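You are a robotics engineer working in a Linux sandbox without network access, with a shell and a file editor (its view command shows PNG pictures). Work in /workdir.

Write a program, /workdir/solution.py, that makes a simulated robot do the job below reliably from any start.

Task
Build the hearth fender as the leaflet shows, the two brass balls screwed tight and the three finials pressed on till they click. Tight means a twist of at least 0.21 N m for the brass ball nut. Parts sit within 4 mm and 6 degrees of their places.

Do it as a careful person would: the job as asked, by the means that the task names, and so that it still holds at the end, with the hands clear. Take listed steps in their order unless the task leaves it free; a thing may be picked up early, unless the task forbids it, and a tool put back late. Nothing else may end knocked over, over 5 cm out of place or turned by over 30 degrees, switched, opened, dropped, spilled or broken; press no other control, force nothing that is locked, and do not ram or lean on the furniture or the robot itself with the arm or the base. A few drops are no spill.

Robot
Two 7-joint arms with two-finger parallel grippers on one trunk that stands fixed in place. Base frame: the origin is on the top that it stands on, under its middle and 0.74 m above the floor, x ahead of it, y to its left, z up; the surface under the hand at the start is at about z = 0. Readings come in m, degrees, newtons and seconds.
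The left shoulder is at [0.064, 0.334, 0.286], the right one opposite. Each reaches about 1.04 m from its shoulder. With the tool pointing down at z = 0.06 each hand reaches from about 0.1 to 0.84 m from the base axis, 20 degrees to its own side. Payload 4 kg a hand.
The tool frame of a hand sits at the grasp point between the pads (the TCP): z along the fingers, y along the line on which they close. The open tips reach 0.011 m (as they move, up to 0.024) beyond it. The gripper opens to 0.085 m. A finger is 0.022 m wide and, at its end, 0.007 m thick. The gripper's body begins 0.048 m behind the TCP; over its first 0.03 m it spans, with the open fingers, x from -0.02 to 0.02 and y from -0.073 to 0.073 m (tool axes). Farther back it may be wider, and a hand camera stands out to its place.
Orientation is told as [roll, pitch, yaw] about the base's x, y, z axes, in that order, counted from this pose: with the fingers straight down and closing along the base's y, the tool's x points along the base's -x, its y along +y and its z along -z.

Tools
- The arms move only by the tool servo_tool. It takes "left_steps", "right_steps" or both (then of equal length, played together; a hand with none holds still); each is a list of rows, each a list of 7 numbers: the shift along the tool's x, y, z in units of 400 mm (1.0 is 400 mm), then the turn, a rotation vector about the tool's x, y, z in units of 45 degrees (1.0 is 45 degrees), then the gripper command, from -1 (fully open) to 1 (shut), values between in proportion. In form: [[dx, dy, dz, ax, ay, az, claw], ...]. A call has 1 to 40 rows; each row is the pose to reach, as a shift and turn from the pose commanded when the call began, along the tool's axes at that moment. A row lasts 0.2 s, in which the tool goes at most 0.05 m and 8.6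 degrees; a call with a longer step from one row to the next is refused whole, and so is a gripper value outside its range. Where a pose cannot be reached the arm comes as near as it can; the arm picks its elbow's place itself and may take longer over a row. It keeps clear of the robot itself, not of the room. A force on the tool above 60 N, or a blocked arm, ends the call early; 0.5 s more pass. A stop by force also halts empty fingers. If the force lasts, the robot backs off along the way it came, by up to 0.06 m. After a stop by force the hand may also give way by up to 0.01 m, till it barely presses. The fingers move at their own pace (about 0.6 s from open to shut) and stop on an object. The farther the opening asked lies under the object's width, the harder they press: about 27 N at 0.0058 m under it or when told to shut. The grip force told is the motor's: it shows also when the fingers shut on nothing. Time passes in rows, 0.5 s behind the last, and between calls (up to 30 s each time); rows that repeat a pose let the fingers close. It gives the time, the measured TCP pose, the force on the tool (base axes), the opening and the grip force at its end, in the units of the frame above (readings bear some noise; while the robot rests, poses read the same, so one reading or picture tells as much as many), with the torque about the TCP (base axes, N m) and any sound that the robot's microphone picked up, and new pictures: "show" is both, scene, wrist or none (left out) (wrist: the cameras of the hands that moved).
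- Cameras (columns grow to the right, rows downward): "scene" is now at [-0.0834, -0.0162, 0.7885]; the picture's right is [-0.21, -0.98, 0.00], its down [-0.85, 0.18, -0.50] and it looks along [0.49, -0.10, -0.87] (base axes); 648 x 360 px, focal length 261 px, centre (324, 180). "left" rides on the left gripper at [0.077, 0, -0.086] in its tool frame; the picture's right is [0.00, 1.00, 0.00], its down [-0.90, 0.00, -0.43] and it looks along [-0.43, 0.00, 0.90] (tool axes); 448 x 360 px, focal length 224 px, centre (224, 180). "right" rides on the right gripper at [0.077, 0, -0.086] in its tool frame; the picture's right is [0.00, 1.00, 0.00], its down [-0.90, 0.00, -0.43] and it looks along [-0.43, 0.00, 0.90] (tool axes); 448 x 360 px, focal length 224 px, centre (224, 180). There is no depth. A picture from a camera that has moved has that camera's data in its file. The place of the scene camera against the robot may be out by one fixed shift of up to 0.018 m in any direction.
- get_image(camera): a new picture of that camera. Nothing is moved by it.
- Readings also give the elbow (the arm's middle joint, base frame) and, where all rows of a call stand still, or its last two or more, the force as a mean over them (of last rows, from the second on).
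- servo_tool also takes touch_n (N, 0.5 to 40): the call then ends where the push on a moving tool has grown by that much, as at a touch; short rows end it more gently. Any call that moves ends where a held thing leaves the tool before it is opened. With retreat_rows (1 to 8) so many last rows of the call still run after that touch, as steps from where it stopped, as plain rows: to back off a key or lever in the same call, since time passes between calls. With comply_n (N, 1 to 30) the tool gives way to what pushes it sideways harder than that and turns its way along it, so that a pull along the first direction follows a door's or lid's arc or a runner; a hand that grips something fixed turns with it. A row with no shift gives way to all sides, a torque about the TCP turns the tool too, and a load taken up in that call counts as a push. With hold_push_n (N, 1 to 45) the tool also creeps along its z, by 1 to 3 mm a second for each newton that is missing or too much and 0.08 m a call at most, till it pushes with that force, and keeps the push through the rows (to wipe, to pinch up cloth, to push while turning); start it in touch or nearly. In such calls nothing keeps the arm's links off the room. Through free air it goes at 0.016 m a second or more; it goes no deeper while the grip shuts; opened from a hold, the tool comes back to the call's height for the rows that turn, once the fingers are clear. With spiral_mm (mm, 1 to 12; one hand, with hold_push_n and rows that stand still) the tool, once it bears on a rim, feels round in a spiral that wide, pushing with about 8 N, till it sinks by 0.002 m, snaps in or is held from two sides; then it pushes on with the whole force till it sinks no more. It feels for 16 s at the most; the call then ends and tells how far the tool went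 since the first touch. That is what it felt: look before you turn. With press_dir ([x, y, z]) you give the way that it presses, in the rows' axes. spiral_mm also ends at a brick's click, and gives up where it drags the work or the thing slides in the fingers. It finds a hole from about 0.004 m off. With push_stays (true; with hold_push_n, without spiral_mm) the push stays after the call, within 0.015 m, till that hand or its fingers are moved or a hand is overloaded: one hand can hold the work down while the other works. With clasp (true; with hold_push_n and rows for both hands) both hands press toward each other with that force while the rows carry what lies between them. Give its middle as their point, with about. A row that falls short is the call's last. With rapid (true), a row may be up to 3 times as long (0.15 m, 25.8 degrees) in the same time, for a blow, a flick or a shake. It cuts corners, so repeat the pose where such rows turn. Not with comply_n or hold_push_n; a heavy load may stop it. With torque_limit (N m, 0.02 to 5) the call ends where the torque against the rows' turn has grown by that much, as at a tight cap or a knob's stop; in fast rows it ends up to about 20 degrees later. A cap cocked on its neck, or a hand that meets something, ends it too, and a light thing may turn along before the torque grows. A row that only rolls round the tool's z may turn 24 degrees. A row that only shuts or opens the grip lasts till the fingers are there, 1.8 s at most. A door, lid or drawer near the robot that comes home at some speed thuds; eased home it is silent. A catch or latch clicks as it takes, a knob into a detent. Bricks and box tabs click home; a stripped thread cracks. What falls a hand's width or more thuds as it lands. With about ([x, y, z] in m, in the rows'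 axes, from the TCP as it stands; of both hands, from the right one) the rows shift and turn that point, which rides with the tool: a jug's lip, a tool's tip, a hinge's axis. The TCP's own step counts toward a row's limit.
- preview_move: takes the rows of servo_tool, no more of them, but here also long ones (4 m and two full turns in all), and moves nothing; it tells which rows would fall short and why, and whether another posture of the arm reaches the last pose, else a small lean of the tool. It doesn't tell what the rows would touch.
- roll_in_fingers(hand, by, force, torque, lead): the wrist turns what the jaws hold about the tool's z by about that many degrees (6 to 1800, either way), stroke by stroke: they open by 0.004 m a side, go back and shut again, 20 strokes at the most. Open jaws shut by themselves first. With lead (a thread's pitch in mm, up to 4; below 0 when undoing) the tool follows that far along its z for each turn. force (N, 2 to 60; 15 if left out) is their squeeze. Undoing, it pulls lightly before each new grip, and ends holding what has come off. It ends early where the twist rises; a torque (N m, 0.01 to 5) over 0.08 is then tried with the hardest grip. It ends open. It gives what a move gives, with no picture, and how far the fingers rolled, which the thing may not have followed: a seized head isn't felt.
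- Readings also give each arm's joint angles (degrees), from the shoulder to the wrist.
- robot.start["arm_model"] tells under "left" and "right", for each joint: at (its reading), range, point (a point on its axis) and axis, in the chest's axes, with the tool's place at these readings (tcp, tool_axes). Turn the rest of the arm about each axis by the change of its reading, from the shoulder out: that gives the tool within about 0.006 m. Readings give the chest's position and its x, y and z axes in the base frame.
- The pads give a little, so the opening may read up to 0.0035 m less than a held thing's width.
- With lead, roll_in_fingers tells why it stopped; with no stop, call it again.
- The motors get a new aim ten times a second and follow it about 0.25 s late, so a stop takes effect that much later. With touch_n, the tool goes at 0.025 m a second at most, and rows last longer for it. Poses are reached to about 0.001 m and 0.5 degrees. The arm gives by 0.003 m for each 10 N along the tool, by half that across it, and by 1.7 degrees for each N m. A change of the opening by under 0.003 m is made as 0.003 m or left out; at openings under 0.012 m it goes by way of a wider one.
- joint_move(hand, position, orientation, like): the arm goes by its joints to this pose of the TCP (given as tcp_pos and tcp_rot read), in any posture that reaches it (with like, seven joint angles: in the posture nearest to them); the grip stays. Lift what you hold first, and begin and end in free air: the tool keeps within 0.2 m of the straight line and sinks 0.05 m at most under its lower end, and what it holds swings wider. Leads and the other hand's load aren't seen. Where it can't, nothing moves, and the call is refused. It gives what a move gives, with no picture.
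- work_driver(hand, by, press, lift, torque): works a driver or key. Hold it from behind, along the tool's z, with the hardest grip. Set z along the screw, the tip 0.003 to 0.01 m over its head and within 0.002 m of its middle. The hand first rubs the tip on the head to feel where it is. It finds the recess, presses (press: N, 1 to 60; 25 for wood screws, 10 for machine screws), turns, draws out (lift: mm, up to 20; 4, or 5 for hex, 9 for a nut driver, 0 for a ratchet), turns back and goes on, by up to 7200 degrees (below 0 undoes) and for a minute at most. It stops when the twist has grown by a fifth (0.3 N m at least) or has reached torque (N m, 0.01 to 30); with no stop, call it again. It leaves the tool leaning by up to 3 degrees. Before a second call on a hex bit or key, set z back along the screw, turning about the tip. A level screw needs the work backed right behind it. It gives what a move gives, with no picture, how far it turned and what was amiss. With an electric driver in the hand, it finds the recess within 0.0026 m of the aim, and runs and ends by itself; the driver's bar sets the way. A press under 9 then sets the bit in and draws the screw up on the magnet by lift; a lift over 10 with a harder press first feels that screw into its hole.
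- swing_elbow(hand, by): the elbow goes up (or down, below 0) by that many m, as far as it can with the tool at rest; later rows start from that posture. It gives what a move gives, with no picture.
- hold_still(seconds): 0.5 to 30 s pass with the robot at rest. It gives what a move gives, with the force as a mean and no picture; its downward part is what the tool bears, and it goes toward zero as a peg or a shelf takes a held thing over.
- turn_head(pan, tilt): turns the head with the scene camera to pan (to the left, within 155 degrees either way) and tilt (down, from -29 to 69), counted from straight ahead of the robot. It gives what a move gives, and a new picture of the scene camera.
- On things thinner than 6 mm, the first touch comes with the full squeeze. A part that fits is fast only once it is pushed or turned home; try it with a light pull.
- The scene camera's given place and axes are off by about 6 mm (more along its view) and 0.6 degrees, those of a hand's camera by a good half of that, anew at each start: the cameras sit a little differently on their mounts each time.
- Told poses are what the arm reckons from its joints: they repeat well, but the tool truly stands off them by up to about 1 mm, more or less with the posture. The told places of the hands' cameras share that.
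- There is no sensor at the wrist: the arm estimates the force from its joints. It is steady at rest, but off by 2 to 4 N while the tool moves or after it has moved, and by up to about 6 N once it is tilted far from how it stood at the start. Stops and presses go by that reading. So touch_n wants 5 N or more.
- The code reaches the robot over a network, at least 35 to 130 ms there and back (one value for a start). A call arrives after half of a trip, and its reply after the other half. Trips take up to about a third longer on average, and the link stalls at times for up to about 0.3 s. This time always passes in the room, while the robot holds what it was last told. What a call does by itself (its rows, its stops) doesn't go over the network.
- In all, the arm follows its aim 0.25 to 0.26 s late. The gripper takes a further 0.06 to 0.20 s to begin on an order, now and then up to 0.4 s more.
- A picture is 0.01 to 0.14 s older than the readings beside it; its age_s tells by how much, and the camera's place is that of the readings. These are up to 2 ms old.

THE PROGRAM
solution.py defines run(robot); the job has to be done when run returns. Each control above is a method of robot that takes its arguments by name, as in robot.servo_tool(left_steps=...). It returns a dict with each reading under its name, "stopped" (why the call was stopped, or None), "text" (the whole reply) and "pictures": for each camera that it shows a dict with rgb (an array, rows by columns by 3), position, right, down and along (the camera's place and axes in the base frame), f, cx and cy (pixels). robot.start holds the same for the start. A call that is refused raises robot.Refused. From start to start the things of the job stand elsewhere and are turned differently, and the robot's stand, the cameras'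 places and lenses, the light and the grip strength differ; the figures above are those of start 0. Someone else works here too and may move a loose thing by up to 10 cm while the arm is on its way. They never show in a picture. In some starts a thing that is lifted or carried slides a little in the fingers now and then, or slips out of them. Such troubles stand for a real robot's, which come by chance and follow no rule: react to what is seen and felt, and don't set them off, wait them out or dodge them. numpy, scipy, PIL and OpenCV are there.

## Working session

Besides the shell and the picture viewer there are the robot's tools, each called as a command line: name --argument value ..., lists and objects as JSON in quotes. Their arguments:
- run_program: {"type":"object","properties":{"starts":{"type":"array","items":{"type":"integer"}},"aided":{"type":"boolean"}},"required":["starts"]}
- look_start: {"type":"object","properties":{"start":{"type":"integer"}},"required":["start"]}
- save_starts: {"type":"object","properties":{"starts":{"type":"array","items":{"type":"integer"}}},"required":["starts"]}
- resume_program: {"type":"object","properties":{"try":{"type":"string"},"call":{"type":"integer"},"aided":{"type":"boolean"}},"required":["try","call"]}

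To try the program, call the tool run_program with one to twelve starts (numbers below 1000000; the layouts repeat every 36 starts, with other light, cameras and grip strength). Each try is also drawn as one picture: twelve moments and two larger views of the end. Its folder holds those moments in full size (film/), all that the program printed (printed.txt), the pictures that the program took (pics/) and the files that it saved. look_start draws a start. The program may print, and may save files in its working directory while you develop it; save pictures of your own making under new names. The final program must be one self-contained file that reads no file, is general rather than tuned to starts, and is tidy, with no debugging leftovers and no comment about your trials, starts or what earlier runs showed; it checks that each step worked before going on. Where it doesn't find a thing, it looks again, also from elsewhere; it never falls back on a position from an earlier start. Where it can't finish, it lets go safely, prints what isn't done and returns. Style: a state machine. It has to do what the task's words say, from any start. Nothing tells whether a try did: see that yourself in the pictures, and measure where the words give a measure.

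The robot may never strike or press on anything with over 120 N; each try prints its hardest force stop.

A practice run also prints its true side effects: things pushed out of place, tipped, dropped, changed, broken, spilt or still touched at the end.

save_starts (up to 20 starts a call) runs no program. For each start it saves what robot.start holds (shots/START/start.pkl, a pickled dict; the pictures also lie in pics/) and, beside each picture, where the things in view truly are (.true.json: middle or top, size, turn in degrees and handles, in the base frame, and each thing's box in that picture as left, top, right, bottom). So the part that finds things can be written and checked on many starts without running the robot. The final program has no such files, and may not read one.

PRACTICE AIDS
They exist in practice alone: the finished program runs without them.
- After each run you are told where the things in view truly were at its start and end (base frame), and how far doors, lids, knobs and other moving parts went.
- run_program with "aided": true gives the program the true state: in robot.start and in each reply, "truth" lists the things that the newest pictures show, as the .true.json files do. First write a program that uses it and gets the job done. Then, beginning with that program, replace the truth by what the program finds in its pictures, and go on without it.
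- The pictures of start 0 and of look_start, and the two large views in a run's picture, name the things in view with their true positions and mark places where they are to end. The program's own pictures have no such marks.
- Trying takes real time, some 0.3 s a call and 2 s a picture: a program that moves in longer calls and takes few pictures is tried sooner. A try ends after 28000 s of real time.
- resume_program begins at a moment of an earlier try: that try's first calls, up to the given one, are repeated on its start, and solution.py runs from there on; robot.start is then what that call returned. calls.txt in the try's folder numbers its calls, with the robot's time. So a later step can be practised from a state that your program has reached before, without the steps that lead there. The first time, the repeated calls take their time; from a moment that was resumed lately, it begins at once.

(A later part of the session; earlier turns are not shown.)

```bash
cd /workdir && cat src/g_sight.py
```

```text
# ----------------------------------------------------------------------------- looking

SKYLINE = Thing(Shape("all that may stand on the bench", None, [box((-1000, 1500), (-1500, 1500), (0, 265))]), np.eye(4))
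SURVEY_HEIGHT, NEAR = 0.44, 0.25


class Sight:
    """Takes the cameras where they are needed, and keeps the scene up to date by their pictures."""

    def __init__(self, link, arms):
        self.link, self.arms, self.scene = link, arms, None
        self.out, self.sweeps, self.calibrated = set(arms), 0, False

    def room(self, arm, high, other_posture=PARKED):
        """An arm that is above all things and is to end there stays above them; any other minds each of them."""
        above = Room(arm, [SKYLINE], self.scene, other_posture)
        is_above = min(above.around(group, [arm.tool])[0] for group in arm.spheres()) > 0
        if high and (is_above or not (self.scene and self.scene.things)):
            return above
        return Room(arm, self.scene.things, self.scene, other_posture)

    def park(self, arm):
        if arm in self.out:
            if not arm.travel([PARKED], self.room(arm, True, arm.other.q), (WIDE, NARROW, TIGHT)):
                raise Setback(f"the {arm.side} arm finds no way up")
            self.out.discard(arm)

    def go(self, arm, postures, high=False):
        """Move one arm, with the other one parked. Tells whether there was a way."""
        self.park(arm.other)
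        self.out.add(arm)
        return arm.travel(postures, self.room(arm, high))

    def picture(self, arm):
        data = self.link.ask("get_image", camera=arm.side)["pictures"][arm.side]
        robot = arm.in_own_picture() + arm.other.body(arm.other.q) + [MAST]
        return Picture(data, arm.camera, robot, self.scene.bench)

    def find_bench(self):
        camera, pictures = Camera(), []
        robot = [MAST] + [part for arm in self.arms for part in arm.body(arm.q)]
        for pan in (-35, 25):
            pictures.append(Picture(self.link.call("turn_head", pan=pan, tilt=58)["pictures"]["scene"], camera, robot))
            camera.learn(pictures[-1])
        self.scene = Scene(Bench(pictures))

    def views(self, arms, target, count, distance=NEAR, high=False, taken=(), across=None, dip=65):
        """Pictures of a point from different sides, or from above all things; the arm that is out goes first."""
        things, pictures = [SKYLINE] if high else self.scene.things, []
        for _ in range(count):
            poses = [picture.pose for picture in (*taken, *pictures)]
            options = [(cost + 2 * (arm not in self.out), k, arm, q) for arm in arms for k, (cost, q) in enumerate(
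                viewpoints(arm, Room(arm, things, self.scene), target, distance, poses, high, across, dip))]
            for _, _, arm, q in sorted(options, key=lambda option: option[0])[:6]:
                arm.set_fingers(FULL_GAP)
                if self.go(arm, [q], high):
                    pictures.append(self.picture(arm))
                    break
        return pictures

    def sweep(self):
        """Pictures of all of the bench that is in reach; each sweep takes them from other places."""
        bench, pictures = self.scene.bench, []
        offset = 0.618 * self.sweeps % 1
        rows = np.linspace(bench.low[1] + 0.2, bench.high[1] - 0.2, 3) + 0.1 * ((offset + 0.5) % 1 - 0.5)
        columns = np.arange(bench.low[0] + 0.15 - 0.12 * offset, bench.high[0] - 0.05, 0.25)
        points = [np.array([u, v]) @ bench.axes for k, u in enumerate(columns) for v in rows[::(-1) ** k]]
        points = [p for p in points if p[0] > -0.02 and np.hypot(p[0] - 0.1, p[1] * 1.15) < 0.93]
        self.sweeps += 1
        for arm in sorted(self.arms, key=lambda arm: arm not in self.out):
            for point in (p for p in points if (p[1] > 0) == (arm.side == "left")):
                for picture in self.views([arm], point, 1, SURVEY_HEIGHT, high=True):
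                    arm.camera.learn(picture)
                    pictures.append(picture)
        return pictures

    def calibrate(self, pictures, near):
        """Learn how the hands' cameras sit, from views of the base."""
        base, chosen = self.scene.base, []
        for arm in sorted(self.arms, key=lambda arm: arm not in self.out):
            views = best_views(base, [p for p in pictures if p.camera is arm.camera], 4)
            views = [p for p in views if p.shows(p.project(carry(base.pose, BASE.vertices))).mean() > 0.7]
            fresh = (self.views([arm], base.middle, 4) if near
                     else self.views([arm], base.middle, 2 - len(views), SURVEY_HEIGHT, True, views))
            for picture in fresh:
                arm.camera.learn(picture)
            pictures += fresh
            chosen += views + fresh
        adjust([base], chosen, ON_BENCH, (5 if near else 12) * MM, self.scene.without(base),
               cameras=[arm.camera for arm in self.arms])
        for picture in pictures:
            picture.develop()
        self.scene.put_fender(base.pose)
        self.calibrated = near

    def look_at_rack(self, pictures):
        """Add views across the block while a bar is still to be set, and see which bars stand in it."""
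        scene = self.scene
        for rack in scene.of(RACK) if scene.loose(*BARS) or any(map(scene.missing, BARS)) else ():
            pictures += self.views(self.arms, rack.middle + 0.08 * EZ, 2, 0.33, high=True, across=rack.pose[:3, 1])
            scene.read_rack(pictures)

    def survey(self):
        """Look over the whole bench, and closer at all that is in doubt."""
        scene, pictures = self.scene, self.sweep()
        if scene.of(BASE):
            self.find_fender(pictures)
            scene.review(pictures)
        else:
            scene.search([BASE], pictures)
            if not scene.of(BASE):
                return
            self.calibrate(pictures, near=False)
        scene.search(FIXTURES, pictures)
        if scene.of(LEAFLET):
            scene.bench.keep_wall_behind(max(scene.of(LEAFLET), key=lambda leaflet: leaflet.score))
        self.look_at_rack(pictures)
        if not self.calibrated:
            if self.sweeps < 2 and not (scene.of(LEAFLET) and scene.loose(*BARS)):
                return      # the hands go no lower till the tall things are known
            scene.clutter = Clutter(pictures, scene.things)
            self.calibrate(pictures, near=True)
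            scene.review(pictures)
            scene.read_rack(pictures)
        if scene.mounted:
            scene.search_slots(pictures)
        scene.search([*FIXTURES, *PARTS], pictures)
        scene.clutter = Clutter(pictures, scene.things)
        inspected = []
        for _ in range(3):
            fresh = [part for part in scene.loose() if part not in inspected and scene.in_doubt(part)]
            if inspected and not fresh:
                break
            for part in fresh:
                pictures += self.views(self.arms, part.middle, 3 if part.shape in BARS else 2)
            scene.review(pictures)
            scene.search(PARTS, pictures)
            inspected += fresh + [scene.base]
        self.make_do(pictures)
        scene.clutter = Clutter(pictures, scene.things)

    def make_do(self, pictures):
        """Where the part that comes next is nowhere plain to see, settle on the likeliest one after a closer look."""
        scene, shape = self.scene, self.scene.next_slots[0].shape
        for _ in range(2):
            if not scene.loose(shape):
                scene.search([shape], pictures, least=SURE / 3)
                for part in scene.loose(shape):
                    views = self.views(self.arms, part.middle, 3)
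                    pictures += views
                    if examine(part, views, scene.things) < SURE / 2:
                        scene.things.remove(part)
                        scene.phantoms.append(part)

    def look_around(self, place):
        """Bring the scene up to date around a place."""
        scene, place = self.scene, place * (1, 1, 0)
        at_fender = scene.base.shape.distance(carry(inverse(scene.base.pose), place[None] + 0.03 * EZ))[0] < 0.06
        pictures = self.views(self.arms, place + (0.1 if at_fender else 0.02) * EZ, 3, 0.33)
        if not pictures:
            return
        self.find_fender(pictures)
        scene.review(pictures)
        scene.search([RACK, RING_BLOCK], pictures, place - 0.25, place + 0.25)
        if any(np.linalg.norm(rack.middle - place) < 0.22 for rack in scene.of(RACK)):
            self.look_at_rack(pictures)
        if at_fender:
            scene.search_slots(pictures)
            self.check_rings(pictures)
        scene.search(PARTS, pictures, place - 0.25, place + 0.25)
        scene.clutter.carve(pictures)
        scene.clutter.leave_out(scene.things)

    def check_rings(self, pictures):
        """Give up the rings that have fallen out, and with them the brass rail, as long as no nut holds that."""
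        scene = self.scene
        rings = [slot for slot in scene.slots if slot.shape is RING and slot.part]
        for slot in () if any(part.shape is NUT for part in scene.mounted) else rings:
            if not (fills(slot.part, pictures, scene.without(slot.part), 0) or self.check_slot(slot)):
                next(slot for slot in scene.slots if slot.shape is BRASS).part = None

    def find_fender(self, pictures):
        """Follow the base if it has been moved."""
        scene = self.scene
        base, before = scene.base, scene.base.pose
        views = best_views(base, pictures, 4)
        if agreement(base, views, scene.things)[1] < 0.7:
            return
        if examine(base, views, scene.things) < SURE:
            others = scene.without(base, *scene.mounted)
            field = Field("iron", pictures, others, scene.bench, base.middle - 0.2, base.middle + 0.2)
            found = max([base] + discover(BASE, 1, field, pictures, others, scene.doubt, 0), key=lambda t: t.score)
            base.pose = found.pose if found.score > SURE / 2 else before
        scene.put_fender(base.pose @ turn(EZ, 180 * (base.pose[:3, 0] @ before[:3, 0] < 0)))

    def check_slot(self, slot):
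        """Look at a slot from several sides, and give up its part if that does not sit in it."""
        scene, part = self.scene, slot.part
        pictures = self.views(self.arms, part.middle, 3, dip=50)
        if pictures:
            self.find_fender(pictures)
        if not pictures or scene.sits(slot, pictures, benefit=20):
            return True
        slot.part, part.shape = None, kind_of(part, pictures, scene.without(part))
        if examine(part, pictures, scene.things) < SURE / 2:
            scene.things.remove(part)
        return False

    def watch_part(self, part, picture):
        """Fit a part that is about to be taken. Tells whether it, or the block that it stands in, is still there."""
        scene = self.scene
        racks = scene.of(RACK) if scene.stands_in_rack(part) else []
        for thing in (part, *racks):
            fit, others = Thing(thing.shape, thing.pose), scene.without(thing)
            play = freedom(4, 4, 0.3, 0.4, 0.4, 2) if racks else freedom(8, 8, 0.3, 0.2, 0.2, 8)
            adjust([fit], [picture], play, 4 * MM, others)
            if (np.linalg.norm(fit.middle - thing.middle) < (4 if racks else 6.5) * MM
                    and apart(fit.pose, thing.pose)[1] < 7 and likeness(fit, [picture], others)[0] > 0.5):
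                if thing is part:       # a finial is seen here at a grazing angle, and has been studied before
                    part.pose = between(part.pose, fit.pose, 0.4 if part.shape is FINIAL else 1)
                return True
        return False

    def step_aside(self, arm):
        """Shift the hand to where its camera sees the part in the fingers against the bare bench."""
        scene, load, room = self.scene, arm.load, Room(arm, self.scene.things, self.scene)
        alike = Obstacles([thing for thing in scene.things if thing.shape.tone == load.shape.tone])
        corners, options = carry(load.pose, scattered(load.shape.vertices, 30)), []
        for distance, azimuth in [(0, 0), *itertools.product((0.05, 0.1), range(0, 360, 45))]:
            tool = shift(*distance * heading(azimuth)) @ arm.tool
            eye = carry(tool, CAMERA_MOUNT[:3, 3])
            rays = carry(tool, corners) - eye
            ground = eye + rays * eye[2] / np.maximum(-rays[:, 2:], 1e-3)
            blind = alike.hides(eye, ground, 0.012).any(0) | ~scene.bench.contains(ground)
            blind |= scene.clutter.clearance(ground[:, None], 0.0) < 0.015
            options.append((blind.mean() + 1.5 * distance, len(options), tool))
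        for _, k, tool in sorted(options):
            way = line(arm.tool, tool, 0.02)
            q, reached = arm.chain.follow(arm.q[None], tool)
            if k == 0 or (room.around(np.vstack(arm.spheres()), way).min() > 0.01 and reached[0]
                          and arm.link_clearance(q, room)[0] > 0.012 and arm.can_glide(tool)):
                return k and arm.glide(tool, rest=1)

    def watch_load(self, arm):
        """Fit the pose of the part in the fingers, which may have slid."""
        self.step_aside(arm)
        self.fit_load(arm, self.picture(arm))

    def fit_load(self, arm, picture):
        held, tool = arm.held, arm.tool
        adjust([held], [picture], freedom(0.3, 0.6, 0.3, 0.4, 0.2, 0.5), 2 * MM, self.scene.things, tool)
        arm.load.pose = inverse(tool) @ held.pose
        if held.shape is CHANNEL:
            arm.load.pose[1, 3] = 0     # the pads centre it; it hides the fender, which would show the camera's error

    def watch_fender(self, arm, picture, guides):
        """Fit the fender by the parts that guide the one in the fingers. Tells whether it is still there."""
        scene = self.scene
        base, start, others = scene.base.pose, guides[0].pose, scene.without(*guides) + [arm.held]
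        adjust(guides, [picture], freedom(3, 3, 0.3, 0.2, 0.2, 1.5), 3 * MM, others)
        edges = support(guides, picture, others)
        is_borne_out = edges > min(0.3 + 0.06 * apart(start, guides[0].pose)[0] / MM, 0.7)
        scene.put_fender(guides[0].pose @ inverse(start) @ base if is_borne_out else base)
        others = scene.without(scene.base) + [arm.held]
        sums = [pixel_sums(Thing(shape, scene.base.pose), picture, others) for shape in (BASE, FEET)]
        return edges > 0.62 or all(pixels < 150 or filled > 0.55 * pixels for filled, pixels, _, _ in sums)
```

```bash
cd /workdir && cat src/e_arm.py src/b2_kinematics.py
```

```text
# ----------------------------------------------------------------------------- arms

TOOL_DOWN = np.diag([-1.0, 1.0, -1.0])
CAMERA_MOUNT = pose(np.column_stack([EY, unit((-0.9027, 0, -0.4302)), unit((-0.4302, 0, 0.9027))]),
                    (0.077, 0, -0.086))
HOVERING, PARKED = np.radians([[0, -6, 0, 58, 0, 110, 0], [-20, -20, -22, 60, 0, 60, 0]])
LINK_RADIUS, ELBOW_RADIUS = 0.058, 0.068
BERTH = 0.02                                    # around the robot's own parts
WIDE, NARROW, TIGHT = 0.038, 0.018, 0.005       # margins on the way
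# Ways round a thing: the tool goes up, toward the shoulder and aside, and the first joint swings the elbow round.
DETOURS = [(0.07, 0, 0, 0), (0.15, 0, 0, 0), (0.26, 0, 0, 0), (0.08, 0.08, 0, 0), (0.2, 0.15, 0, 0), (0.12, -0.12, 0, 0),
           (0.07, 0, 0.1, 0), (0.07, 0, -0.1, 0), (0.1, 0, 0, 0.8), (0.1, 0, 0, -0.8)]


class Room:
    """What a moving arm has to keep clear of; the other arm counts as parked unless its posture is given."""

    def __init__(self, arm, things, scene=None, other_posture=PARKED, berth=BERTH):
        self.things, self.scene = Obstacles([*things, MAST, *(scene.bench.walls if scene else ())]), scene
        self.body, self.berth = Obstacles([HEAD] + arm.other.body(other_posture)), berth
        self.column, self.mast = Obstacles(arm.body(arm.q)[:1]), Obstacles([MAST])

    def clearance(self, centres, radii, of_links=False):
        free = np.minimum(self.things.clearance(centres, radii), (centres[..., 2] - radii).min(1) + 3 * MM)
        for body in (self.body, self.mast if of_links else self.column):
            free = np.minimum(free, body.clearance(centres, radii, 0.04 + self.berth) - self.berth)
        return np.minimum(free, self.scene.clutter.clearance(centres, radii)) if self.scene else free

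    def screens(self, eye, point):
        return (any(solids.hides(eye, point[None]).any() for solids in (self.things, self.body, self.column))
                or self.scene.clutter.clearance(np.linspace(point, eye, 20)[None], 0.008)[0] < 0)

    def around(self, spheres, poses):
        return self.clearance(carry(np.array(poses), spheres[:, :3]), spheres[:, 3])


class Arm:
    """One arm: its readings, its plans in joint space and its moves."""

    def __init__(self, link, side):
        self.link, self.side, self.other = link, side, None
        start = link.reply
        self.chain = Chain(start["arm_model"][side],
                           pose(np.array(start["chest axes"]).T, start["chest position"]))
        self.camera = Camera()
        self.opening = FULL_GAP
        self.load = None            # the thing in the fingers, with its pose in the tool frame

    def reading(self, name):
        return np.array(self.link.reply[f"{self.side}_{name}"], float)

    @property
    def tool(self):
        turned = Rotation.from_euler("xyz", self.reading("tcp_rot"), degrees=True).as_matrix()
        return pose(turned @ TOOL_DOWN, self.reading("tcp_pos"))

    @property
    def q(self):
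        return np.radians(self.reading("joint angles"))

    @property
    def gap(self):
        return float(np.clip(self.reading("finger_gap"), 0, FULL_GAP))

    @property
    def held(self):
        return Thing(self.load.shape, self.tool @ self.load.pose)

    def body(self, q):
        """Column, upper arm, forearm and hand in a posture."""
        tools, points, _ = self.chain.forward(q[None])
        shoulder, elbow, wrist = points[0, [1, 3, 5]] / MM
        links = [strut(self.chain.shoulder / MM * (1, 1, 0), self.chain.shoulder / MM + 50 * EZ, 50)]
        links += [strut(a - 45 * unit(b - a), b + 45 * unit(b - a), LINK_RADIUS / MM)
                  for a, b in ((shoulder, elbow), (elbow, wrist))]
        return ([Thing(Shape("link", None, [link]), np.eye(4)) for link in links]
                + [Thing(hand_shape(round(FULL_GAP / MM)), tools[0])])

    def in_own_picture(self):
        solids = hand_shape(round(self.gap / MM)).solids
        return self.body(self.q)[:3] + [Thing(Shape("fingers", None, solids[:2] + solids[6:]), self.tool)]

    # ---- planning

    def link_clearance(self, q, room):
        """The free room around upper arm and forearm, and between upper arm and hand."""
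        tools, points, _ = self.chain.forward(q)
        shoulder, elbow, wrist = (points[:, j, None] for j in (1, 3, 5))
        shares = np.linspace(0, 1, 7)[:, None]
        upper, fore = shoulder + shares * (elbow - shoulder), elbow + shares * (wrist - elbow)
        radii = np.where(np.arange(11) == 4, ELBOW_RADIUS, LINK_RADIUS)
        free = room.clearance(np.hstack([upper[:, 2:], fore[:, 1:]]), radii, of_links=True)
        hand = carry(tools, [(0, 0, -0.2), (0.05, 0, -0.15), (0.05, 0, -0.09), (0, 0, -0.06)])
        folded = np.linalg.norm(hand[:, :, None] - upper[:, None], axis=-1).min((1, 2)) - 0.125
        return np.minimum(free, folded)

    def postures_along(self, poses, room):
        """Postures at the first pose from which the arm follows all of them, the best first; and its cost."""
        first = self.chain.postures(poses[0])
        q = first = first[first[:, 5] > 0]
        cost = np.zeros(len(q))
        for target in poses:
            if not len(q):
                break
            moved, reached = self.chain.follow(q, target, 3)
            slack, free = np.degrees(self.chain.slack(moved)), self.link_clearance(moved, room)
            good = reached & (slack > 4) & (free > 0.012) & (np.abs(moved - q).max(1) < 0.6)
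            strain = np.maximum(0, 1 - slack / 20) + np.maximum(0, 1 - free / 0.04)
            first, q, cost = first[good], moved[good], np.maximum(cost, strain)[good]
        if not len(q):
            return q, np.inf
        elbow = self.chain.forward(q)[1][:, 3] - self.chain.shoulder
        cost = cost + 2.5 * (0.42 - elbow[:, 2]) + 0.25 * np.abs(first[:, [2, 4]]).sum(1)
        cost = cost + 0.1 * np.abs(first - self.q).max(1)
        return first[np.argsort(cost)], cost.min()

    def spheres(self):
        """The hand and its load, each as spheres in the tool frame."""
        groups = [hand_shape(round(self.gap / MM)).spheres]
        if self.load:
            load = self.load.shape.spheres
            groups.append(np.column_stack([carry(self.load.pose, load[:, :3]), load[:, 3]]))
        return groups

    def waypoints(self, goal):
        """The present posture, the goal, and postures by way of which one may be reached from the other."""
        nodes = [self.q, goal, HOVERING, (self.q + goal) / 2]
        for q in (nodes[0], nodes[1], nodes[3]):
            tool = self.chain.forward(q[None])[0][0]
            inward = unit((self.chain.shoulder - tool[:3, 3]) * (1, 1, 0))
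            for rise, pull, aside, swing in DETOURS:
                target = shift(*(rise * EZ + pull * inward + aside * np.cross(inward, EZ))) @ tool
                raised, reached = self.chain.follow(q[None] + swing * np.eye(7)[0], target, 7)
                if reached[0] and self.chain.slack(raised)[0] > 0.03:
                    nodes.append(raised[0])
            nodes += [np.array([q[0], lean, 0, 0.9, *q[4:]]) for lean in (0, 0.3)]
        for swing in (-0.7, 0.7):
            nodes += [np.array([swing, *HOVERING[1:6], roll]) for roll in (self.q[6], goal[6])]
        return np.array(nodes)

    def route(self, goal, room, margin):
        """Postures on the way to the goal, with free straight moves in joint space between them."""
        groups = self.spheres()
        margins = np.array([0.55 * margin, margin, max(margin, 0.028)][:1 + len(groups)])

        def clearance(q):
            poses = self.chain.forward(q)[0]
            return np.column_stack([self.link_clearance(q, room), *(room.around(group, poses) for group in groups)])

        nodes = self.waypoints(goal)
        tools, free = self.chain.forward(nodes)[0], clearance(nodes)

        def is_free(a, b):
            span = np.abs(nodes[b] - nodes[a]).max()
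            length = max(span * 0.35, np.linalg.norm(tools[b, :3, 3] - tools[a, :3, 3]))
            shares = np.linspace(0, 1, int(length / 0.02) + 3)[1:-1, None]
            widening = 5 * margins * length
            need = np.minimum(free[a] + widening * shares, free[b] + widening * (1 - shares))
            need, way = np.minimum(need - MM, margins), nodes[a] + shares * (nodes[b] - nodes[a])
            return all((clearance(way[k::3]) >= need[k::3]).all() for k in range(min(3, len(way))))

        usable = [k for k in range(1, len(nodes)) if k == 1 or (free[k] > margins).all()]
        tipping = angle(tools[:, None, 2, :3], tools[:2, 2, :3]).min(1) / 15 * bool(self.load)
        effort = np.abs(nodes[:, None] - nodes).max(-1) + 0.3 + tipping
        queue, done = [(0.0, 0.0, (0,))], set()
        while queue:
            _, spent, way = heapq.heappop(queue)
            last = way[-1]
            if last in done or (len(way) > 1 and not is_free(way[-2], last)):
                continue
            if last == 1:
                return nodes[list(way[1:])]
            done.add(last)
            for k in usable:
                total = spent + effort[last, k]
                heapq.heappush(queue, (total + (k != 1) * effort[k, 1], total, way + (k,)))
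        return None

    # ---- moving

    def travel(self, postures, room, margins=(WIDE, NARROW)):
        """Go to one of these postures, in short legs where it is narrow. Tells whether there was a way."""
        for goal, margin in itertools.product(postures[:8], margins):
            way = self.route(goal, room, margin)
            if way is not None and all(self.jump(q, 75 if margin == WIDE else 22) for q in way):
                return True
        return False

    def jump(self, goal, leg, halvings=5):
        """Move by the joints, at most so many degrees at a time, so that the robot takes the straight way."""
        span = np.degrees(np.abs(goal - self.q))
        if span.max() < 0.3:
            return True
        if span[:6].max() < leg:
            tool = self.chain.forward(goal[None])[0][0]
            angles = Rotation.from_matrix(tool[:3, :3] @ TOOL_DOWN).as_euler("xyz", degrees=True)
            with contextlib.suppress(self.link.refused):
                reply = self.link.call("joint_move", hand=self.side, position=tool[:3, 3].tolist(),
                                       orientation=angles.tolist(), like=np.degrees(goal).tolist())
                if reply["stopped"]:
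                    raise Setback(f"the {self.side} arm was stopped on its way: {reply['stopped']}")
                return apart(self.tool, tool)[0] < 0.01
        return (halvings > 0 and span.max() > 10
                and self.jump((self.q + goal) / 2, leg, halvings - 1) and self.jump(goal, leg, halvings - 1))

    def rows(self, poses):
        here, claw = inverse(self.tool), float(np.clip(1 - 2 * self.opening / FULL_GAP, -1, 1))
        steps = [here @ target for target in poses]
        return {self.side + "_steps": [[*(s[:3, 3] / 0.4).tolist(), *(rotvec(s[:3, :3]) / (np.pi / 4)).tolist(), claw]
                                       for s in steps]}

    def play(self, poses, **options):
        return self.link.call("servo_tool", **self.rows(poses), **options)

    def glide(self, target, step=0.02, rest=0, **options):
        """Move the tool on a straight line and stay there for some rows. Tells whether nothing stopped it."""
        poses = line(self.tool, target, step) + [target] * rest
        return not any(self.play(poses[k:k + 40], **options)["stopped"] for k in range(0, len(poses), 40))

    def rub(self, force, shifts, **options):
        """Push straight down with a force, and shift the tool sideways by each of some vectors meanwhile."""
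        here = self.tool
        self.play([shift(*way[:2]) @ here for way in shifts], hold_push_n=force, press_dir=(-here[2, :3]).tolist(), **options)

    def press(self, force, rows=5, **options):
        self.rub(force, np.zeros((rows, 3)), **options)

    def ease(self):
        """Take back a push, which would drive the hand down once the fingers open."""
        if self.reading("contact_force")[2] > 7:
            self.press(3, 3)

    def can_glide(self, *targets):
        """Whether the robot itself finds these poses in reach, one after the other."""
        reply = self.link.ask("preview_move", **self.rows(targets))
        return "fall short" not in reply["text"]

    def set_fingers(self, opening):
        self.opening = float(np.clip(opening, 0, FULL_GAP))
        if abs(self.gap - self.opening) > 2 * MM:
            self.play([self.tool] * 2)


class Link:
    """The robot's controls, with the newest readings and what was heard."""

    def __init__(self, robot):
        self.robot, self.refused, self.reply = robot, robot.Refused, robot.start
        self.sounds = ""

    def ask(self, control, **arguments):
        return getattr(self.robot, control)(**arguments)

    def call(self, control, **arguments):
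        self.reply = self.ask(control, **arguments)
        self.sounds += " ".join(row for row in self.reply["text"].splitlines() if row.startswith("heard"))
        return self.reply
# ----------------------------------------------------------------------------- kinematics

def spins(axis, angles):
    """Rotation matrices about one axis."""
    k = np.cross(np.eye(3), axis)
    angles = np.asarray(angles)[..., None, None]
    return np.eye(3) + np.sin(angles) * k + (1 - np.cos(angles)) * (k @ k)


def zyz(r):
    """Both sets of z-y-z angles of a stack of rotations."""
    a = np.arctan2(r[..., 1, 2], r[..., 0, 2])
    b = np.arccos(np.clip(r[..., 2, 2], -1, 1))
    c = np.arctan2(r[..., 2, 1], -r[..., 2, 0])
    return np.stack([a, b, c], -1), np.stack([a + np.pi, -b, c + np.pi], -1)


class Chain:
    """The joints of one arm, with angles in radians."""

    def __init__(self, model, chest):
        self.points = carry(chest, model["point"])
        self.axes = unit(np.array(model["axis"]) @ chest[:3, :3].T)
        self.tool = chest @ aimed(model["tool_axes"][2], model["tool_axes"][0], model["tcp"])
        self.limits = np.radians(model["range"])
        tool, points, axes = self.forward(-np.radians([model["at"]]))
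        self.tool, self.points, self.axes = tool[0], points[0], axes[0]
        self.signs = np.sign([self.axes[j, 1 if j % 2 else 2] for j in range(7)])
        self.shoulder = np.append(self.points[0, :2], self.points[1, 2])
        self.upper, self.fore = np.diff(self.points[[1, 3, 5], 2])
        self.hand = self.tool[2, 3] - self.points[5, 2]

    def forward(self, q):
        """Tool poses, joint points and joint axes of a stack of postures."""
        count = len(q)
        rotation, offset = np.tile(np.eye(3), (count, 1, 1)), np.zeros((count, 3))
        points, axes = np.empty((count, 7, 3)), np.empty((count, 7, 3))
        for j in range(7):
            points[:, j] = rotation @ self.points[j] + offset
            axes[:, j] = rotation @ self.axes[j]
            rotation = rotation @ spins(self.axes[j], q[:, j])
            offset = points[:, j] - rotation @ self.points[j]
        tools = np.tile(np.eye(4), (count, 1, 1))
        tools[:, :3, :3] = rotation @ self.tool[:3, :3]
        tools[:, :3, 3] = rotation @ self.tool[:3, 3] + offset
        return tools, points, axes

    def slack(self, q):
        """How far the postures are from the nearest joint limit."""
        return np.minimum(q - self.limits[:, 0], self.limits[:, 1] - q).min(-1)

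    def follow(self, q, target, rounds=4):
        """The postures next to q that reach the target, and which of them do."""
        for k in range(rounds + 1):
            tools, points, axes = self.forward(q)
            twist = rotvec(target[..., :3, :3] @ tools[:, :3, :3].transpose(0, 2, 1))
            error = np.hstack([target[..., :3, 3] - tools[:, :3, 3], 0.3 * twist])
            if k == rounds:
                return q, np.linalg.norm(error, axis=1) < 1.5 * MM
            jacobian = np.concatenate([np.cross(axes, tools[:, None, :3, 3] - points), 0.3 * axes], 2)
            normal = jacobian.transpose(0, 2, 1) @ jacobian + 1e-5 * np.eye(6)
            q = q + np.clip((jacobian @ np.linalg.solve(normal, error[..., None]))[..., 0], -0.4, 0.4)

    def chord(self, target):
        return target[:3, 3] - self.hand * target[:3, 2] - self.shoulder

    def spans(self, target):
        """Whether the arm is long enough, and not too long, for the target."""
        return 0.2 < np.linalg.norm(self.chord(target)) < self.upper + self.fore - 3 * MM

    def postures(self, target):
        """Postures with the elbow up that reach the target, over the elbow's whole swing."""
        if not self.spans(target):
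            return np.zeros((0, 7))
        chord = self.chord(target)
        reach = np.linalg.norm(chord)
        axis = chord / reach
        along = (self.upper ** 2 - self.fore ** 2 + reach ** 2) / (2 * reach)
        up = unit(EZ - axis[2] * axis + 1e-6 * EX)
        swing = np.radians(np.arange(-90, 91, 15))[:, None]
        out = np.cos(swing) * up + np.sin(swing) * np.cross(axis, up)
        elbow = along * axis + np.sqrt(self.upper ** 2 - along ** 2) * out
        upper, fore = unit(elbow), unit(chord - elbow)
        hinge = self.signs[3] * unit(np.cross(upper, fore))
        bend = self.signs[3] * np.radians(angle(upper, fore))
        first = np.stack([np.cross(hinge, upper), hinge, upper], -1)
        last = (first @ spins(EY, bend)).transpose(0, 2, 1) @ target[:3, :3] @ self.tool[:3, :3].T
        q = np.vstack([np.column_stack([a, bend, b]) for a in zyz(first) for b in zyz(last)])
        q = (q * self.signs + np.pi) % (2 * np.pi) - np.pi
        q = q[self.slack(q) > 0]
        if len(q):
            q, reached = self.follow(q, target)
            q = q[reached & (self.slack(q) > np.radians(3))]
        return q
```

```bash
cd /workdir && cat src/f_plans.py
```

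```text
# ----------------------------------------------------------------------------- plans

APPROACH, TIP_ROOM = 0.07, 1.5 * MM
FROM_ABOVE = pose(TOOL_DOWN)
BALANCE = 92 * MM       # a bar's centre of mass, over its foot


@functools.cache
def twins(shape):
    """The turns that leave a part looking the same."""
    if shape in RAILS:
        turns = [np.eye(4), turn(EZ, 180)]
        return np.array(turns + [t @ shift(z=RAIL_THICKNESS) @ turn(EX, 180) for t in turns if shape is BRASS])
    turns = [turn(EZ, a) for a in range(0, 360, 90 if shape in BARS else 15)]
    return np.array(turns + [t @ turn(EX, 180) for t in turns if shape is RING])


def levelled(shape, at):
    """The pose of a lying part, rolled about its axis till its y axis is level."""
    if shape in RAILS or abs(at[2, 2]) > 0.97:
        return at
    return aimed(at[:3, 2], -EZ, at[:3, 3])


class Hold:
    """A way to hold a part: the point between the pads with the tool's axes, and how deep it lies in the fingers."""

    def __init__(self, frame, width, depth, cost, lever=0.0):
        self.frame, self.width, self.depth, self.cost, self.lever = frame, width * MM, depth * MM, cost, lever
        self.tool = frame @ shift(z=self.depth - tip_reach(self.width))

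    def clears(self, shape):
        """Whether only the pads touch the part."""
        hand = Obstacles([Thing(hand_shape(round(self.width / MM) + 3), self.tool)])
        return hand.clearance(shape.spheres[None, :, :3], shape.spheres[:, 3])[0] > 0


@functools.cache
def holds(shape):
    def leaning(x, z, *leans):
        return [(shift(x * MM, 0, z * MM) @ turn(EY, lean) @ FROM_ABOVE, abs(lean))
                for lean in sorted({*leans, *(-np.array(leans))})]

    some = 0, 15, 25, 35, 45, 55, 65
    if shape in BARS:
        spots = [(160, 19, 0), (166, 12, 0.2), (140, 14, 0.3), (90 if shape is POST else 115, 11, 0.5), (42, 11, 2)]
        ways = [Hold(frame, 12, depth, cost, abs(z * MM - BALANCE))
                for z, depth, cost in spots for frame, _ in leaning(0, z, *some, 75, 90, 110)]
    elif shape in RAILS:
        ways = [Hold(frame, 26 if shape is CHANNEL else 24, 6, abs(x) / 30 + lean / 20, abs(x) * MM)
                for x in (0, 15, -15, 30, -30, 48, -48) for frame, lean in leaning(x, 7, *some[:4])]
    elif shape is RING:
        ways = [Hold(turn(EX, 90) @ shift(z=RING_RADIUS) @ FROM_ABOVE, 12, depth, cost)
                for depth, cost in ((24, 0), (14, 0.4))]
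        ways += [Hold(frame, 47, 8, 1) for frame, _ in leaning(0, 3, *some, 75, 90)]
    else:
        height, width, depth = (BALL_MIDDLE, 31, 10) if shape is NUT else (BUD_BELLY, 24, 8)
        ways = [Hold(frame, width, depth, 0) for frame, _ in leaning(0, height / MM, *some, 75, 90, 115, 135)]
    return [hold for hold in ways if hold.clears(shape)]


def awkwardness(tools):
    """The cost of leaning a tool, and of tilting the line on which its fingers close."""
    lean, tilt = angle(tools[..., :3, 2], -EZ), np.abs(tools[..., 2, 1])
    return np.where((lean < 93) & (tilt < 0.75), (lean / 48) ** 2 + 5 * tilt, np.inf)


def off_the_bench(tool, width):
    """The tool, raised in the plane between its fingers where their tips would meet the bench."""
    side, up = width / 2 + 14 * MM, EZ - tool[2, 1] * tool[:3, 1]
    corners = list(itertools.product((-11 * MM, 11 * MM), (-side, side), [tip_reach(width)]))
    return shift(*up / up[2] * max(0.0, TIP_ROOM - carry(tool, corners)[:, 2].min())) @ tool


class Reach:
    """The straight stretches of an arm from free air to a part and back, with the fingers' opening."""

    def __init__(self, arm, poses, postures, opening, cost):
        self.arm, self.poses, self.postures, self.opening, self.cost = arm, poses, postures, opening, cost


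class Station:
    """A pose of a part, from which it is lifted by rise or to which it is lowered, maybe from aside."""

    def __init__(self, planner, shape, at, rise, taking, aside=0.0):
        self.planner, self.shape, self.pose, self.rise, self.taking = planner, shape, at, rise, taking
        self.aside, self.reaches = aside, {}

    def grips(self):
        """The ways to take the part here, the easiest first: (cost, hold, tool in the part's frame)."""
        found, lying = [], np.hypot(*self.pose[:2, 2])
        for hold in (h for h in holds(self.shape) if h.lever * lying < 0.052):
            tools = self.pose @ twins(self.shape) @ hold.tool
            for tool, cost in zip(tools, awkwardness(tools)):
                if cost < 4:
                    raised = off_the_bench(tool, hold.width)
                    bite = hold.depth + (raised - tool)[:3, 3] @ tool[:3, 2]
                    if bite > 2.5 * MM and raised[2, 3] - tool[2, 3] < 8 * MM:
                        cost += hold.cost + 40 * hold.lever * lying + max(0, 1 - bite / (5 * MM))
                        found.append((cost, hold, inverse(self.pose) @ raised))
        return sorted(found, key=lambda grip: grip[0])

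    def reach(self, arm, tool, width):
        key = arm.side, np.round(tool[:3] * 2000).astype(int).tobytes()
        if key not in self.reaches:
            self.reaches[key] = self.solve(arm, tool, width)
        return self.reaches[key]

    def solve(self, arm, tool, width):
        """Near the end of the arm's reach the stretches are cut short."""
        back = APPROACH if arm.chain.spans(tool @ shift(z=-APPROACH - 0.01)) else 0.03
        rise = self.rise if arm.chain.spans(shift(z=self.rise + 0.01) @ tool) else self.rise - 0.015
        top = shift(*rise * EZ + self.aside) @ tool
        poses = [tool @ shift(z=-back), tool, top][::1 if self.taking else -1]
        if not all(arm.chain.spans(p) for p in poses) or self.planner.shuns(arm, tool):
            return None
        room, need = self.planner.rooms[arm], self.planner.margin
        upward = [between(tool, top, z / rise) for z in (0, 0.012, 0.028, *np.arange(0.05, rise, 0.03))]
        backward = [tool @ shift(z=-z) for z in np.minimum((0, 0.012, 0.028, 0.048, APPROACH), back)]
        shut = room.around(hand_shape(round(width / MM)).spheres, upward).min()
        openings = []
        for k, play in enumerate(((24, 14, 8) if self.taking else (16, 8)) if shut > need else ()):
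            free = min(shut, room.around(hand_shape(round(width / MM) + play).spheres, backward).min())
            if free > need:
                openings.append((0.3 * k + max(0, 1 - free / (8 * MM)), width + play * MM))
        if not openings:
            return None
        way = poses[:1] + [p for a, b in zip(poses, poses[1:]) for p in line(a, b, 0.08)]
        postures, strain = arm.postures_along(way, room)
        if not len(postures):
            return None
        cost, opening = min(openings)
        return Reach(arm, poses, postures, opening, cost + strain + (back < APPROACH or rise < self.rise))

    def can_take(self):
        return any(self.reach(arm, self.pose @ grip, hold.width)
                   for _, hold, grip in self.grips for arm in self.planner.arms)

    def leaving(self, arm, grip, width, limit=np.inf):
        """The best reach that leaves the part here, held with this tool pose in its frame: (cost, reach, twin)."""
        tools, best = self.pose @ twins(self.shape) @ grip, None
        costs = awkwardness(tools)
        for k in np.argsort(costs):
            if not costs[k] < limit:
                break
            reach = self.reach(arm, tools[k], width)
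            if reach and costs[k] + reach.cost < limit:
                best = costs[k] + reach.cost, reach, twins(self.shape)[k]
                limit = best[0] - 0.1
        return best


class Move:
    """A part's way from where it lies to a goal, which is a slot of the fender or a place to regrip it."""

    def __init__(self, part, hold, grip, pick, start, goal, slot, cost):
        self.part, self.hold, self.grip, self.pick, self.arm = part, hold, grip, pick, pick.arm
        self.start, self.goal, self.slot, self.cost, self.tries = start, goal, slot, cost, 0

    @property
    def is_held(self):
        return -5 * MM < self.arm.gap - self.hold.width < 6 * MM

    @property
    def entry(self):
        """So high over its goal the part meets what it goes into or onto."""
        in_rack = self.part.shape in BARS and self.goal[2, 2] > 0.9
        return self.slot.entry if self.slot else (RACK_TOP - RACK_FLOOR) * in_rack


class Planner:
    """Plans the moves of one part, with a margin around the hand. It avoids the reaches that have failed."""

    def __init__(self, scene, arms, part, failed, margin=3 * MM):
        self.scene, self.arms, self.part, self.failed, self.margin = scene, arms, part, failed, margin
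        self.others = scene.without(part)
        self.rooms = {arm: Room(arm, self.others, scene, berth=BERTH if margin > MM else BERTH / 2) for arm in arms}

    def shuns(self, arm, tool):
        return any(other is arm and np.less(apart(tool, at), (0.01, 8)).all() for other, at in self.failed)

    def station(self, at, taking):
        """A pose on the bench, in the bar block or on the fender."""
        shape, base = self.part.shape, self.scene.base
        rise = 0.07 if shape in BARS and at[2, 2] > 0.9 else 0.055
        if (np.abs(carry(inverse(base.pose) @ at, shape.middle)[:2]) < (0.145, 0.016)).all():
            rise = max(rise, PIN_TOP + 0.03 - carry(at, shape.vertices)[:, 2].min())
        return Station(self, shape, levelled(shape, at), rise, taking)

    def start(self):
        """Where the part is taken. A lying bar with no room over it is taken aslant, and rolls to suit the pads."""
        level = self.station(self.part.pose, True)
        rolls = (0, 15, -15, 25, -25) if level.shape in BARS and level.pose[2, 2] < 0.5 and self.margin < MM else ()
        stations = (Station(self, level.shape, level.pose @ turn(EZ, roll), level.rise, True) for roll in rolls)
        return next(filter(Station.can_take, stations), level)

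    def seat(self, slot):
        return Station(self, slot.shape, self.scene.seat(slot), slot.rise, False)

    @staticmethod
    def suits(slot, hold):
        """Nuts are turned about the tool's axis, rails must hang level, and rings go in only when held by their faces."""
        if slot.shape is NUT:
            return hold.frame[2, 2] < -0.999
        if slot.shape in RAILS:
            return hold.lever < 0.035
        return slot.shape is not RING or hold.width < 0.02

    def transfer(self, start, end, slot=None, limit=9.0):
        """The best move between two stations."""
        grips = [(cost + awkwardness(end.pose @ twins(end.shape) @ grip).min(), cost, hold, grip)
                 for cost, hold, grip in start.grips if slot is None or self.suits(slot, hold)]
        best = None
        for least, cost, hold, grip in sorted(grips, key=lambda g: g[0]):
            if least + 0.8 > limit:
                break
            for arm in self.arms:
                pick = start.reach(arm, start.pose @ grip, hold.width)
                put = pick and end.leaving(arm, grip, hold.width, limit - cost - pick.cost)
                if put:
                    limit = cost + pick.cost + put[0]
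                    best = Move(self.part, hold, grip, pick, start.pose, end.pose, slot, limit)
        return best

    def free_spots(self):
        """Roomy places on the bench that lie well for both arms, or for one of them."""
        grid = np.stack(np.meshgrid(np.arange(0.1, 0.8, 0.025), np.arange(-0.7, 0.7, 0.025), 0.0), -1).reshape(-1, 3)
        grid = grid[self.scene.bench.contains(grid, 0.08)]
        stalks = grid[:, None] + np.outer((0.015, 0.06, 0.12), EZ)
        free = np.minimum(Obstacles(self.others + [MAST]).clearance(stalks, np.zeros(3), 0.1),
                          self.scene.clutter.clearance(stalks, np.zeros(3), 0.1))
        stretch = [np.abs(np.linalg.norm((grid - arm.chain.shoulder)[:, :2], axis=1) - 0.47) for arm in self.arms]
        costs, spots = [np.where(free > 0.04, s - 2 * free, np.inf) for s in (np.max(stretch, 0), *stretch)], []
        for cost in costs * 4:
            if np.isfinite(cost.min()):
                spots.append(grid[cost.argmin()])
                for other in costs:
                    other[np.linalg.norm(grid - spots[-1], axis=1) < 0.07] = np.inf
        return spots

    def resting_places(self, any_way=False):
        """Groups of poses in which the part can be set down."""
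        shape = self.part.shape
        if shape in BARS:
            holes = [Thing(shape, rack.pose @ shift(x * MM, 0, RACK_FLOOR))
                     for rack in self.scene.of(RACK) for x in RACK_PLACES]
            yield [hole.pose for hole in holes if not blockers(hole, 0.07, self.scene.loose(), self.part)]
        steady = [rest for rest in rests(shape) if (shape not in BARS or rest[2, 2] < 0.5)]
        room = self.rooms[self.arms[0]]
        for spot in self.free_spots():
            poses = [shift(*spot) @ turn(EZ, yaw) @ rest for rest in steady[:2 if shape is FINIAL or any_way else 1]
                     for yaw in range(0, 360, 30 if abs(rest[2, 2]) < 0.9 or shape in RAILS else 360)]
            lifted = [shift(z=0.02) @ at for at in poses]
            yield [at for at, free in zip(poses, room.around(shape.spheres, lifted))
                   if free > 0.015 and self.scene.bench.contains(carry(at, shape.vertices), 0.04).all()]

    def tipping(self, hold):
        """A bench pose to which the upright bar in the fingers can be tipped over its foot, and the reach for it."""
        arm, shape, pivot = self.arms[0], self.part.shape, inverse(hold.tool) @ hold.frame
        swivelled = max((pivot @ turn(EY, degrees) @ inverse(pivot) @ arm.load.pose for degrees in (90, -90)),
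                        key=lambda load: load[2, 2])
        length = np.linalg.norm((arm.load.pose - pivot)[:3, 3])
        for at in (p for places in self.resting_places() for p in places if p[2, 2] < 0.5):
            over = shift(z=hold.depth) @ levelled(shape, at)        # the finger tips stand out under the bar
            station = Station(self, shape, over, length + 0.02, False, -length * at[:3, 2])
            found = station.leaving(arm, inverse(swivelled), hold.width, 5)
            if found:
                return at, found[1]
        return None, None

    def direct(self, slot):
        return self.transfer(self.start, self.seat(slot), slot)

    def by_regrip(self, slot):
        """The first of two moves, between which the part is set down. Without a slot, a move out of the way."""
        seat, best, limit = slot and self.seat(slot), None, 16.0
        for places in self.resting_places(any_way=not slot) if self.start.can_take() else ():
            for at in (p for p in places if not np.less(apart(p, self.part.pose), (0.06, 20 if slot else 200)).all()):
                second = seat and self.transfer(self.station(at, True), seat, slot, min(7.0, limit - 2))
                rest = second.cost if second else 0
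                first = (second or not slot) and self.transfer(self.start, self.station(at, False), None, limit - rest)
                if first:
                    best, limit = first, first.cost + rest
            if best:
                break
        return best


def blockers(thing, rise, loose, itself):
    """The loose parts that a thing would meet on its way straight up."""
    way = np.array([shift(z=z) @ thing.pose for z in np.arange(0.01, rise, 0.008)])
    spheres = thing.shape.spheres
    return [other for other in loose if other is not itself
            and Obstacles([other]).clearance(carry(way, spheres[:, :3]), spheres[:, 3]).min() < -3 * MM]


def viewpoints(arm, room, target, distance, taken, steep, across, best_dip):
    """Postures from which the hand's camera sees a point, the best first; they differ from the camera poses taken.

    With steep, the distance is the camera's height, and it looks straight down or else aslant along across.
    """
    options = []
    for azimuth, dip in itertools.product(range(0, 360, 30), (90, 72, 55, 108, 125) if steep else (80, 60, 45, 110)):
        cos, sin = np.cos(np.radians(dip)), np.sin(np.radians(dip))
        view, down = cos * heading(azimuth) - sin * EZ, sin * heading(azimuth) + cos * EZ
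        camera = aimed(view, np.cross(down, view), target - view * distance / (sin if steep else 1)) @ turn(EX, -14)
        tool = camera @ inverse(CAMERA_MOUNT)
        if not arm.chain.spans(tool) or room.around(arm.spheres()[0], [tool])[0] < 0.025:
            continue
        postures, cost = arm.postures_along([tool], room)
        if len(postures):
            cost += 0.4 * np.abs(postures[0] - arm.q).max()
            if steep:
                cost += abs(90 - dip) / 15 if across is None else 12 * max(0, 0.48 - abs(view @ across))
            else:
                cost += abs(dip - best_dip) / 40 + 4 * room.screens(camera[:3, 3], target - 0.03 * view)
            for other in taken:
                cost += 3 * max(0, 1 - angle(view, target - other[:3, 3]) / 45)
                cost += 2 * max(0, 1 - apart(camera, other)[1] / 100)
            options.append((cost, len(options), postures[0]))
    return [(cost, q) for cost, _, q in sorted(options)]
```

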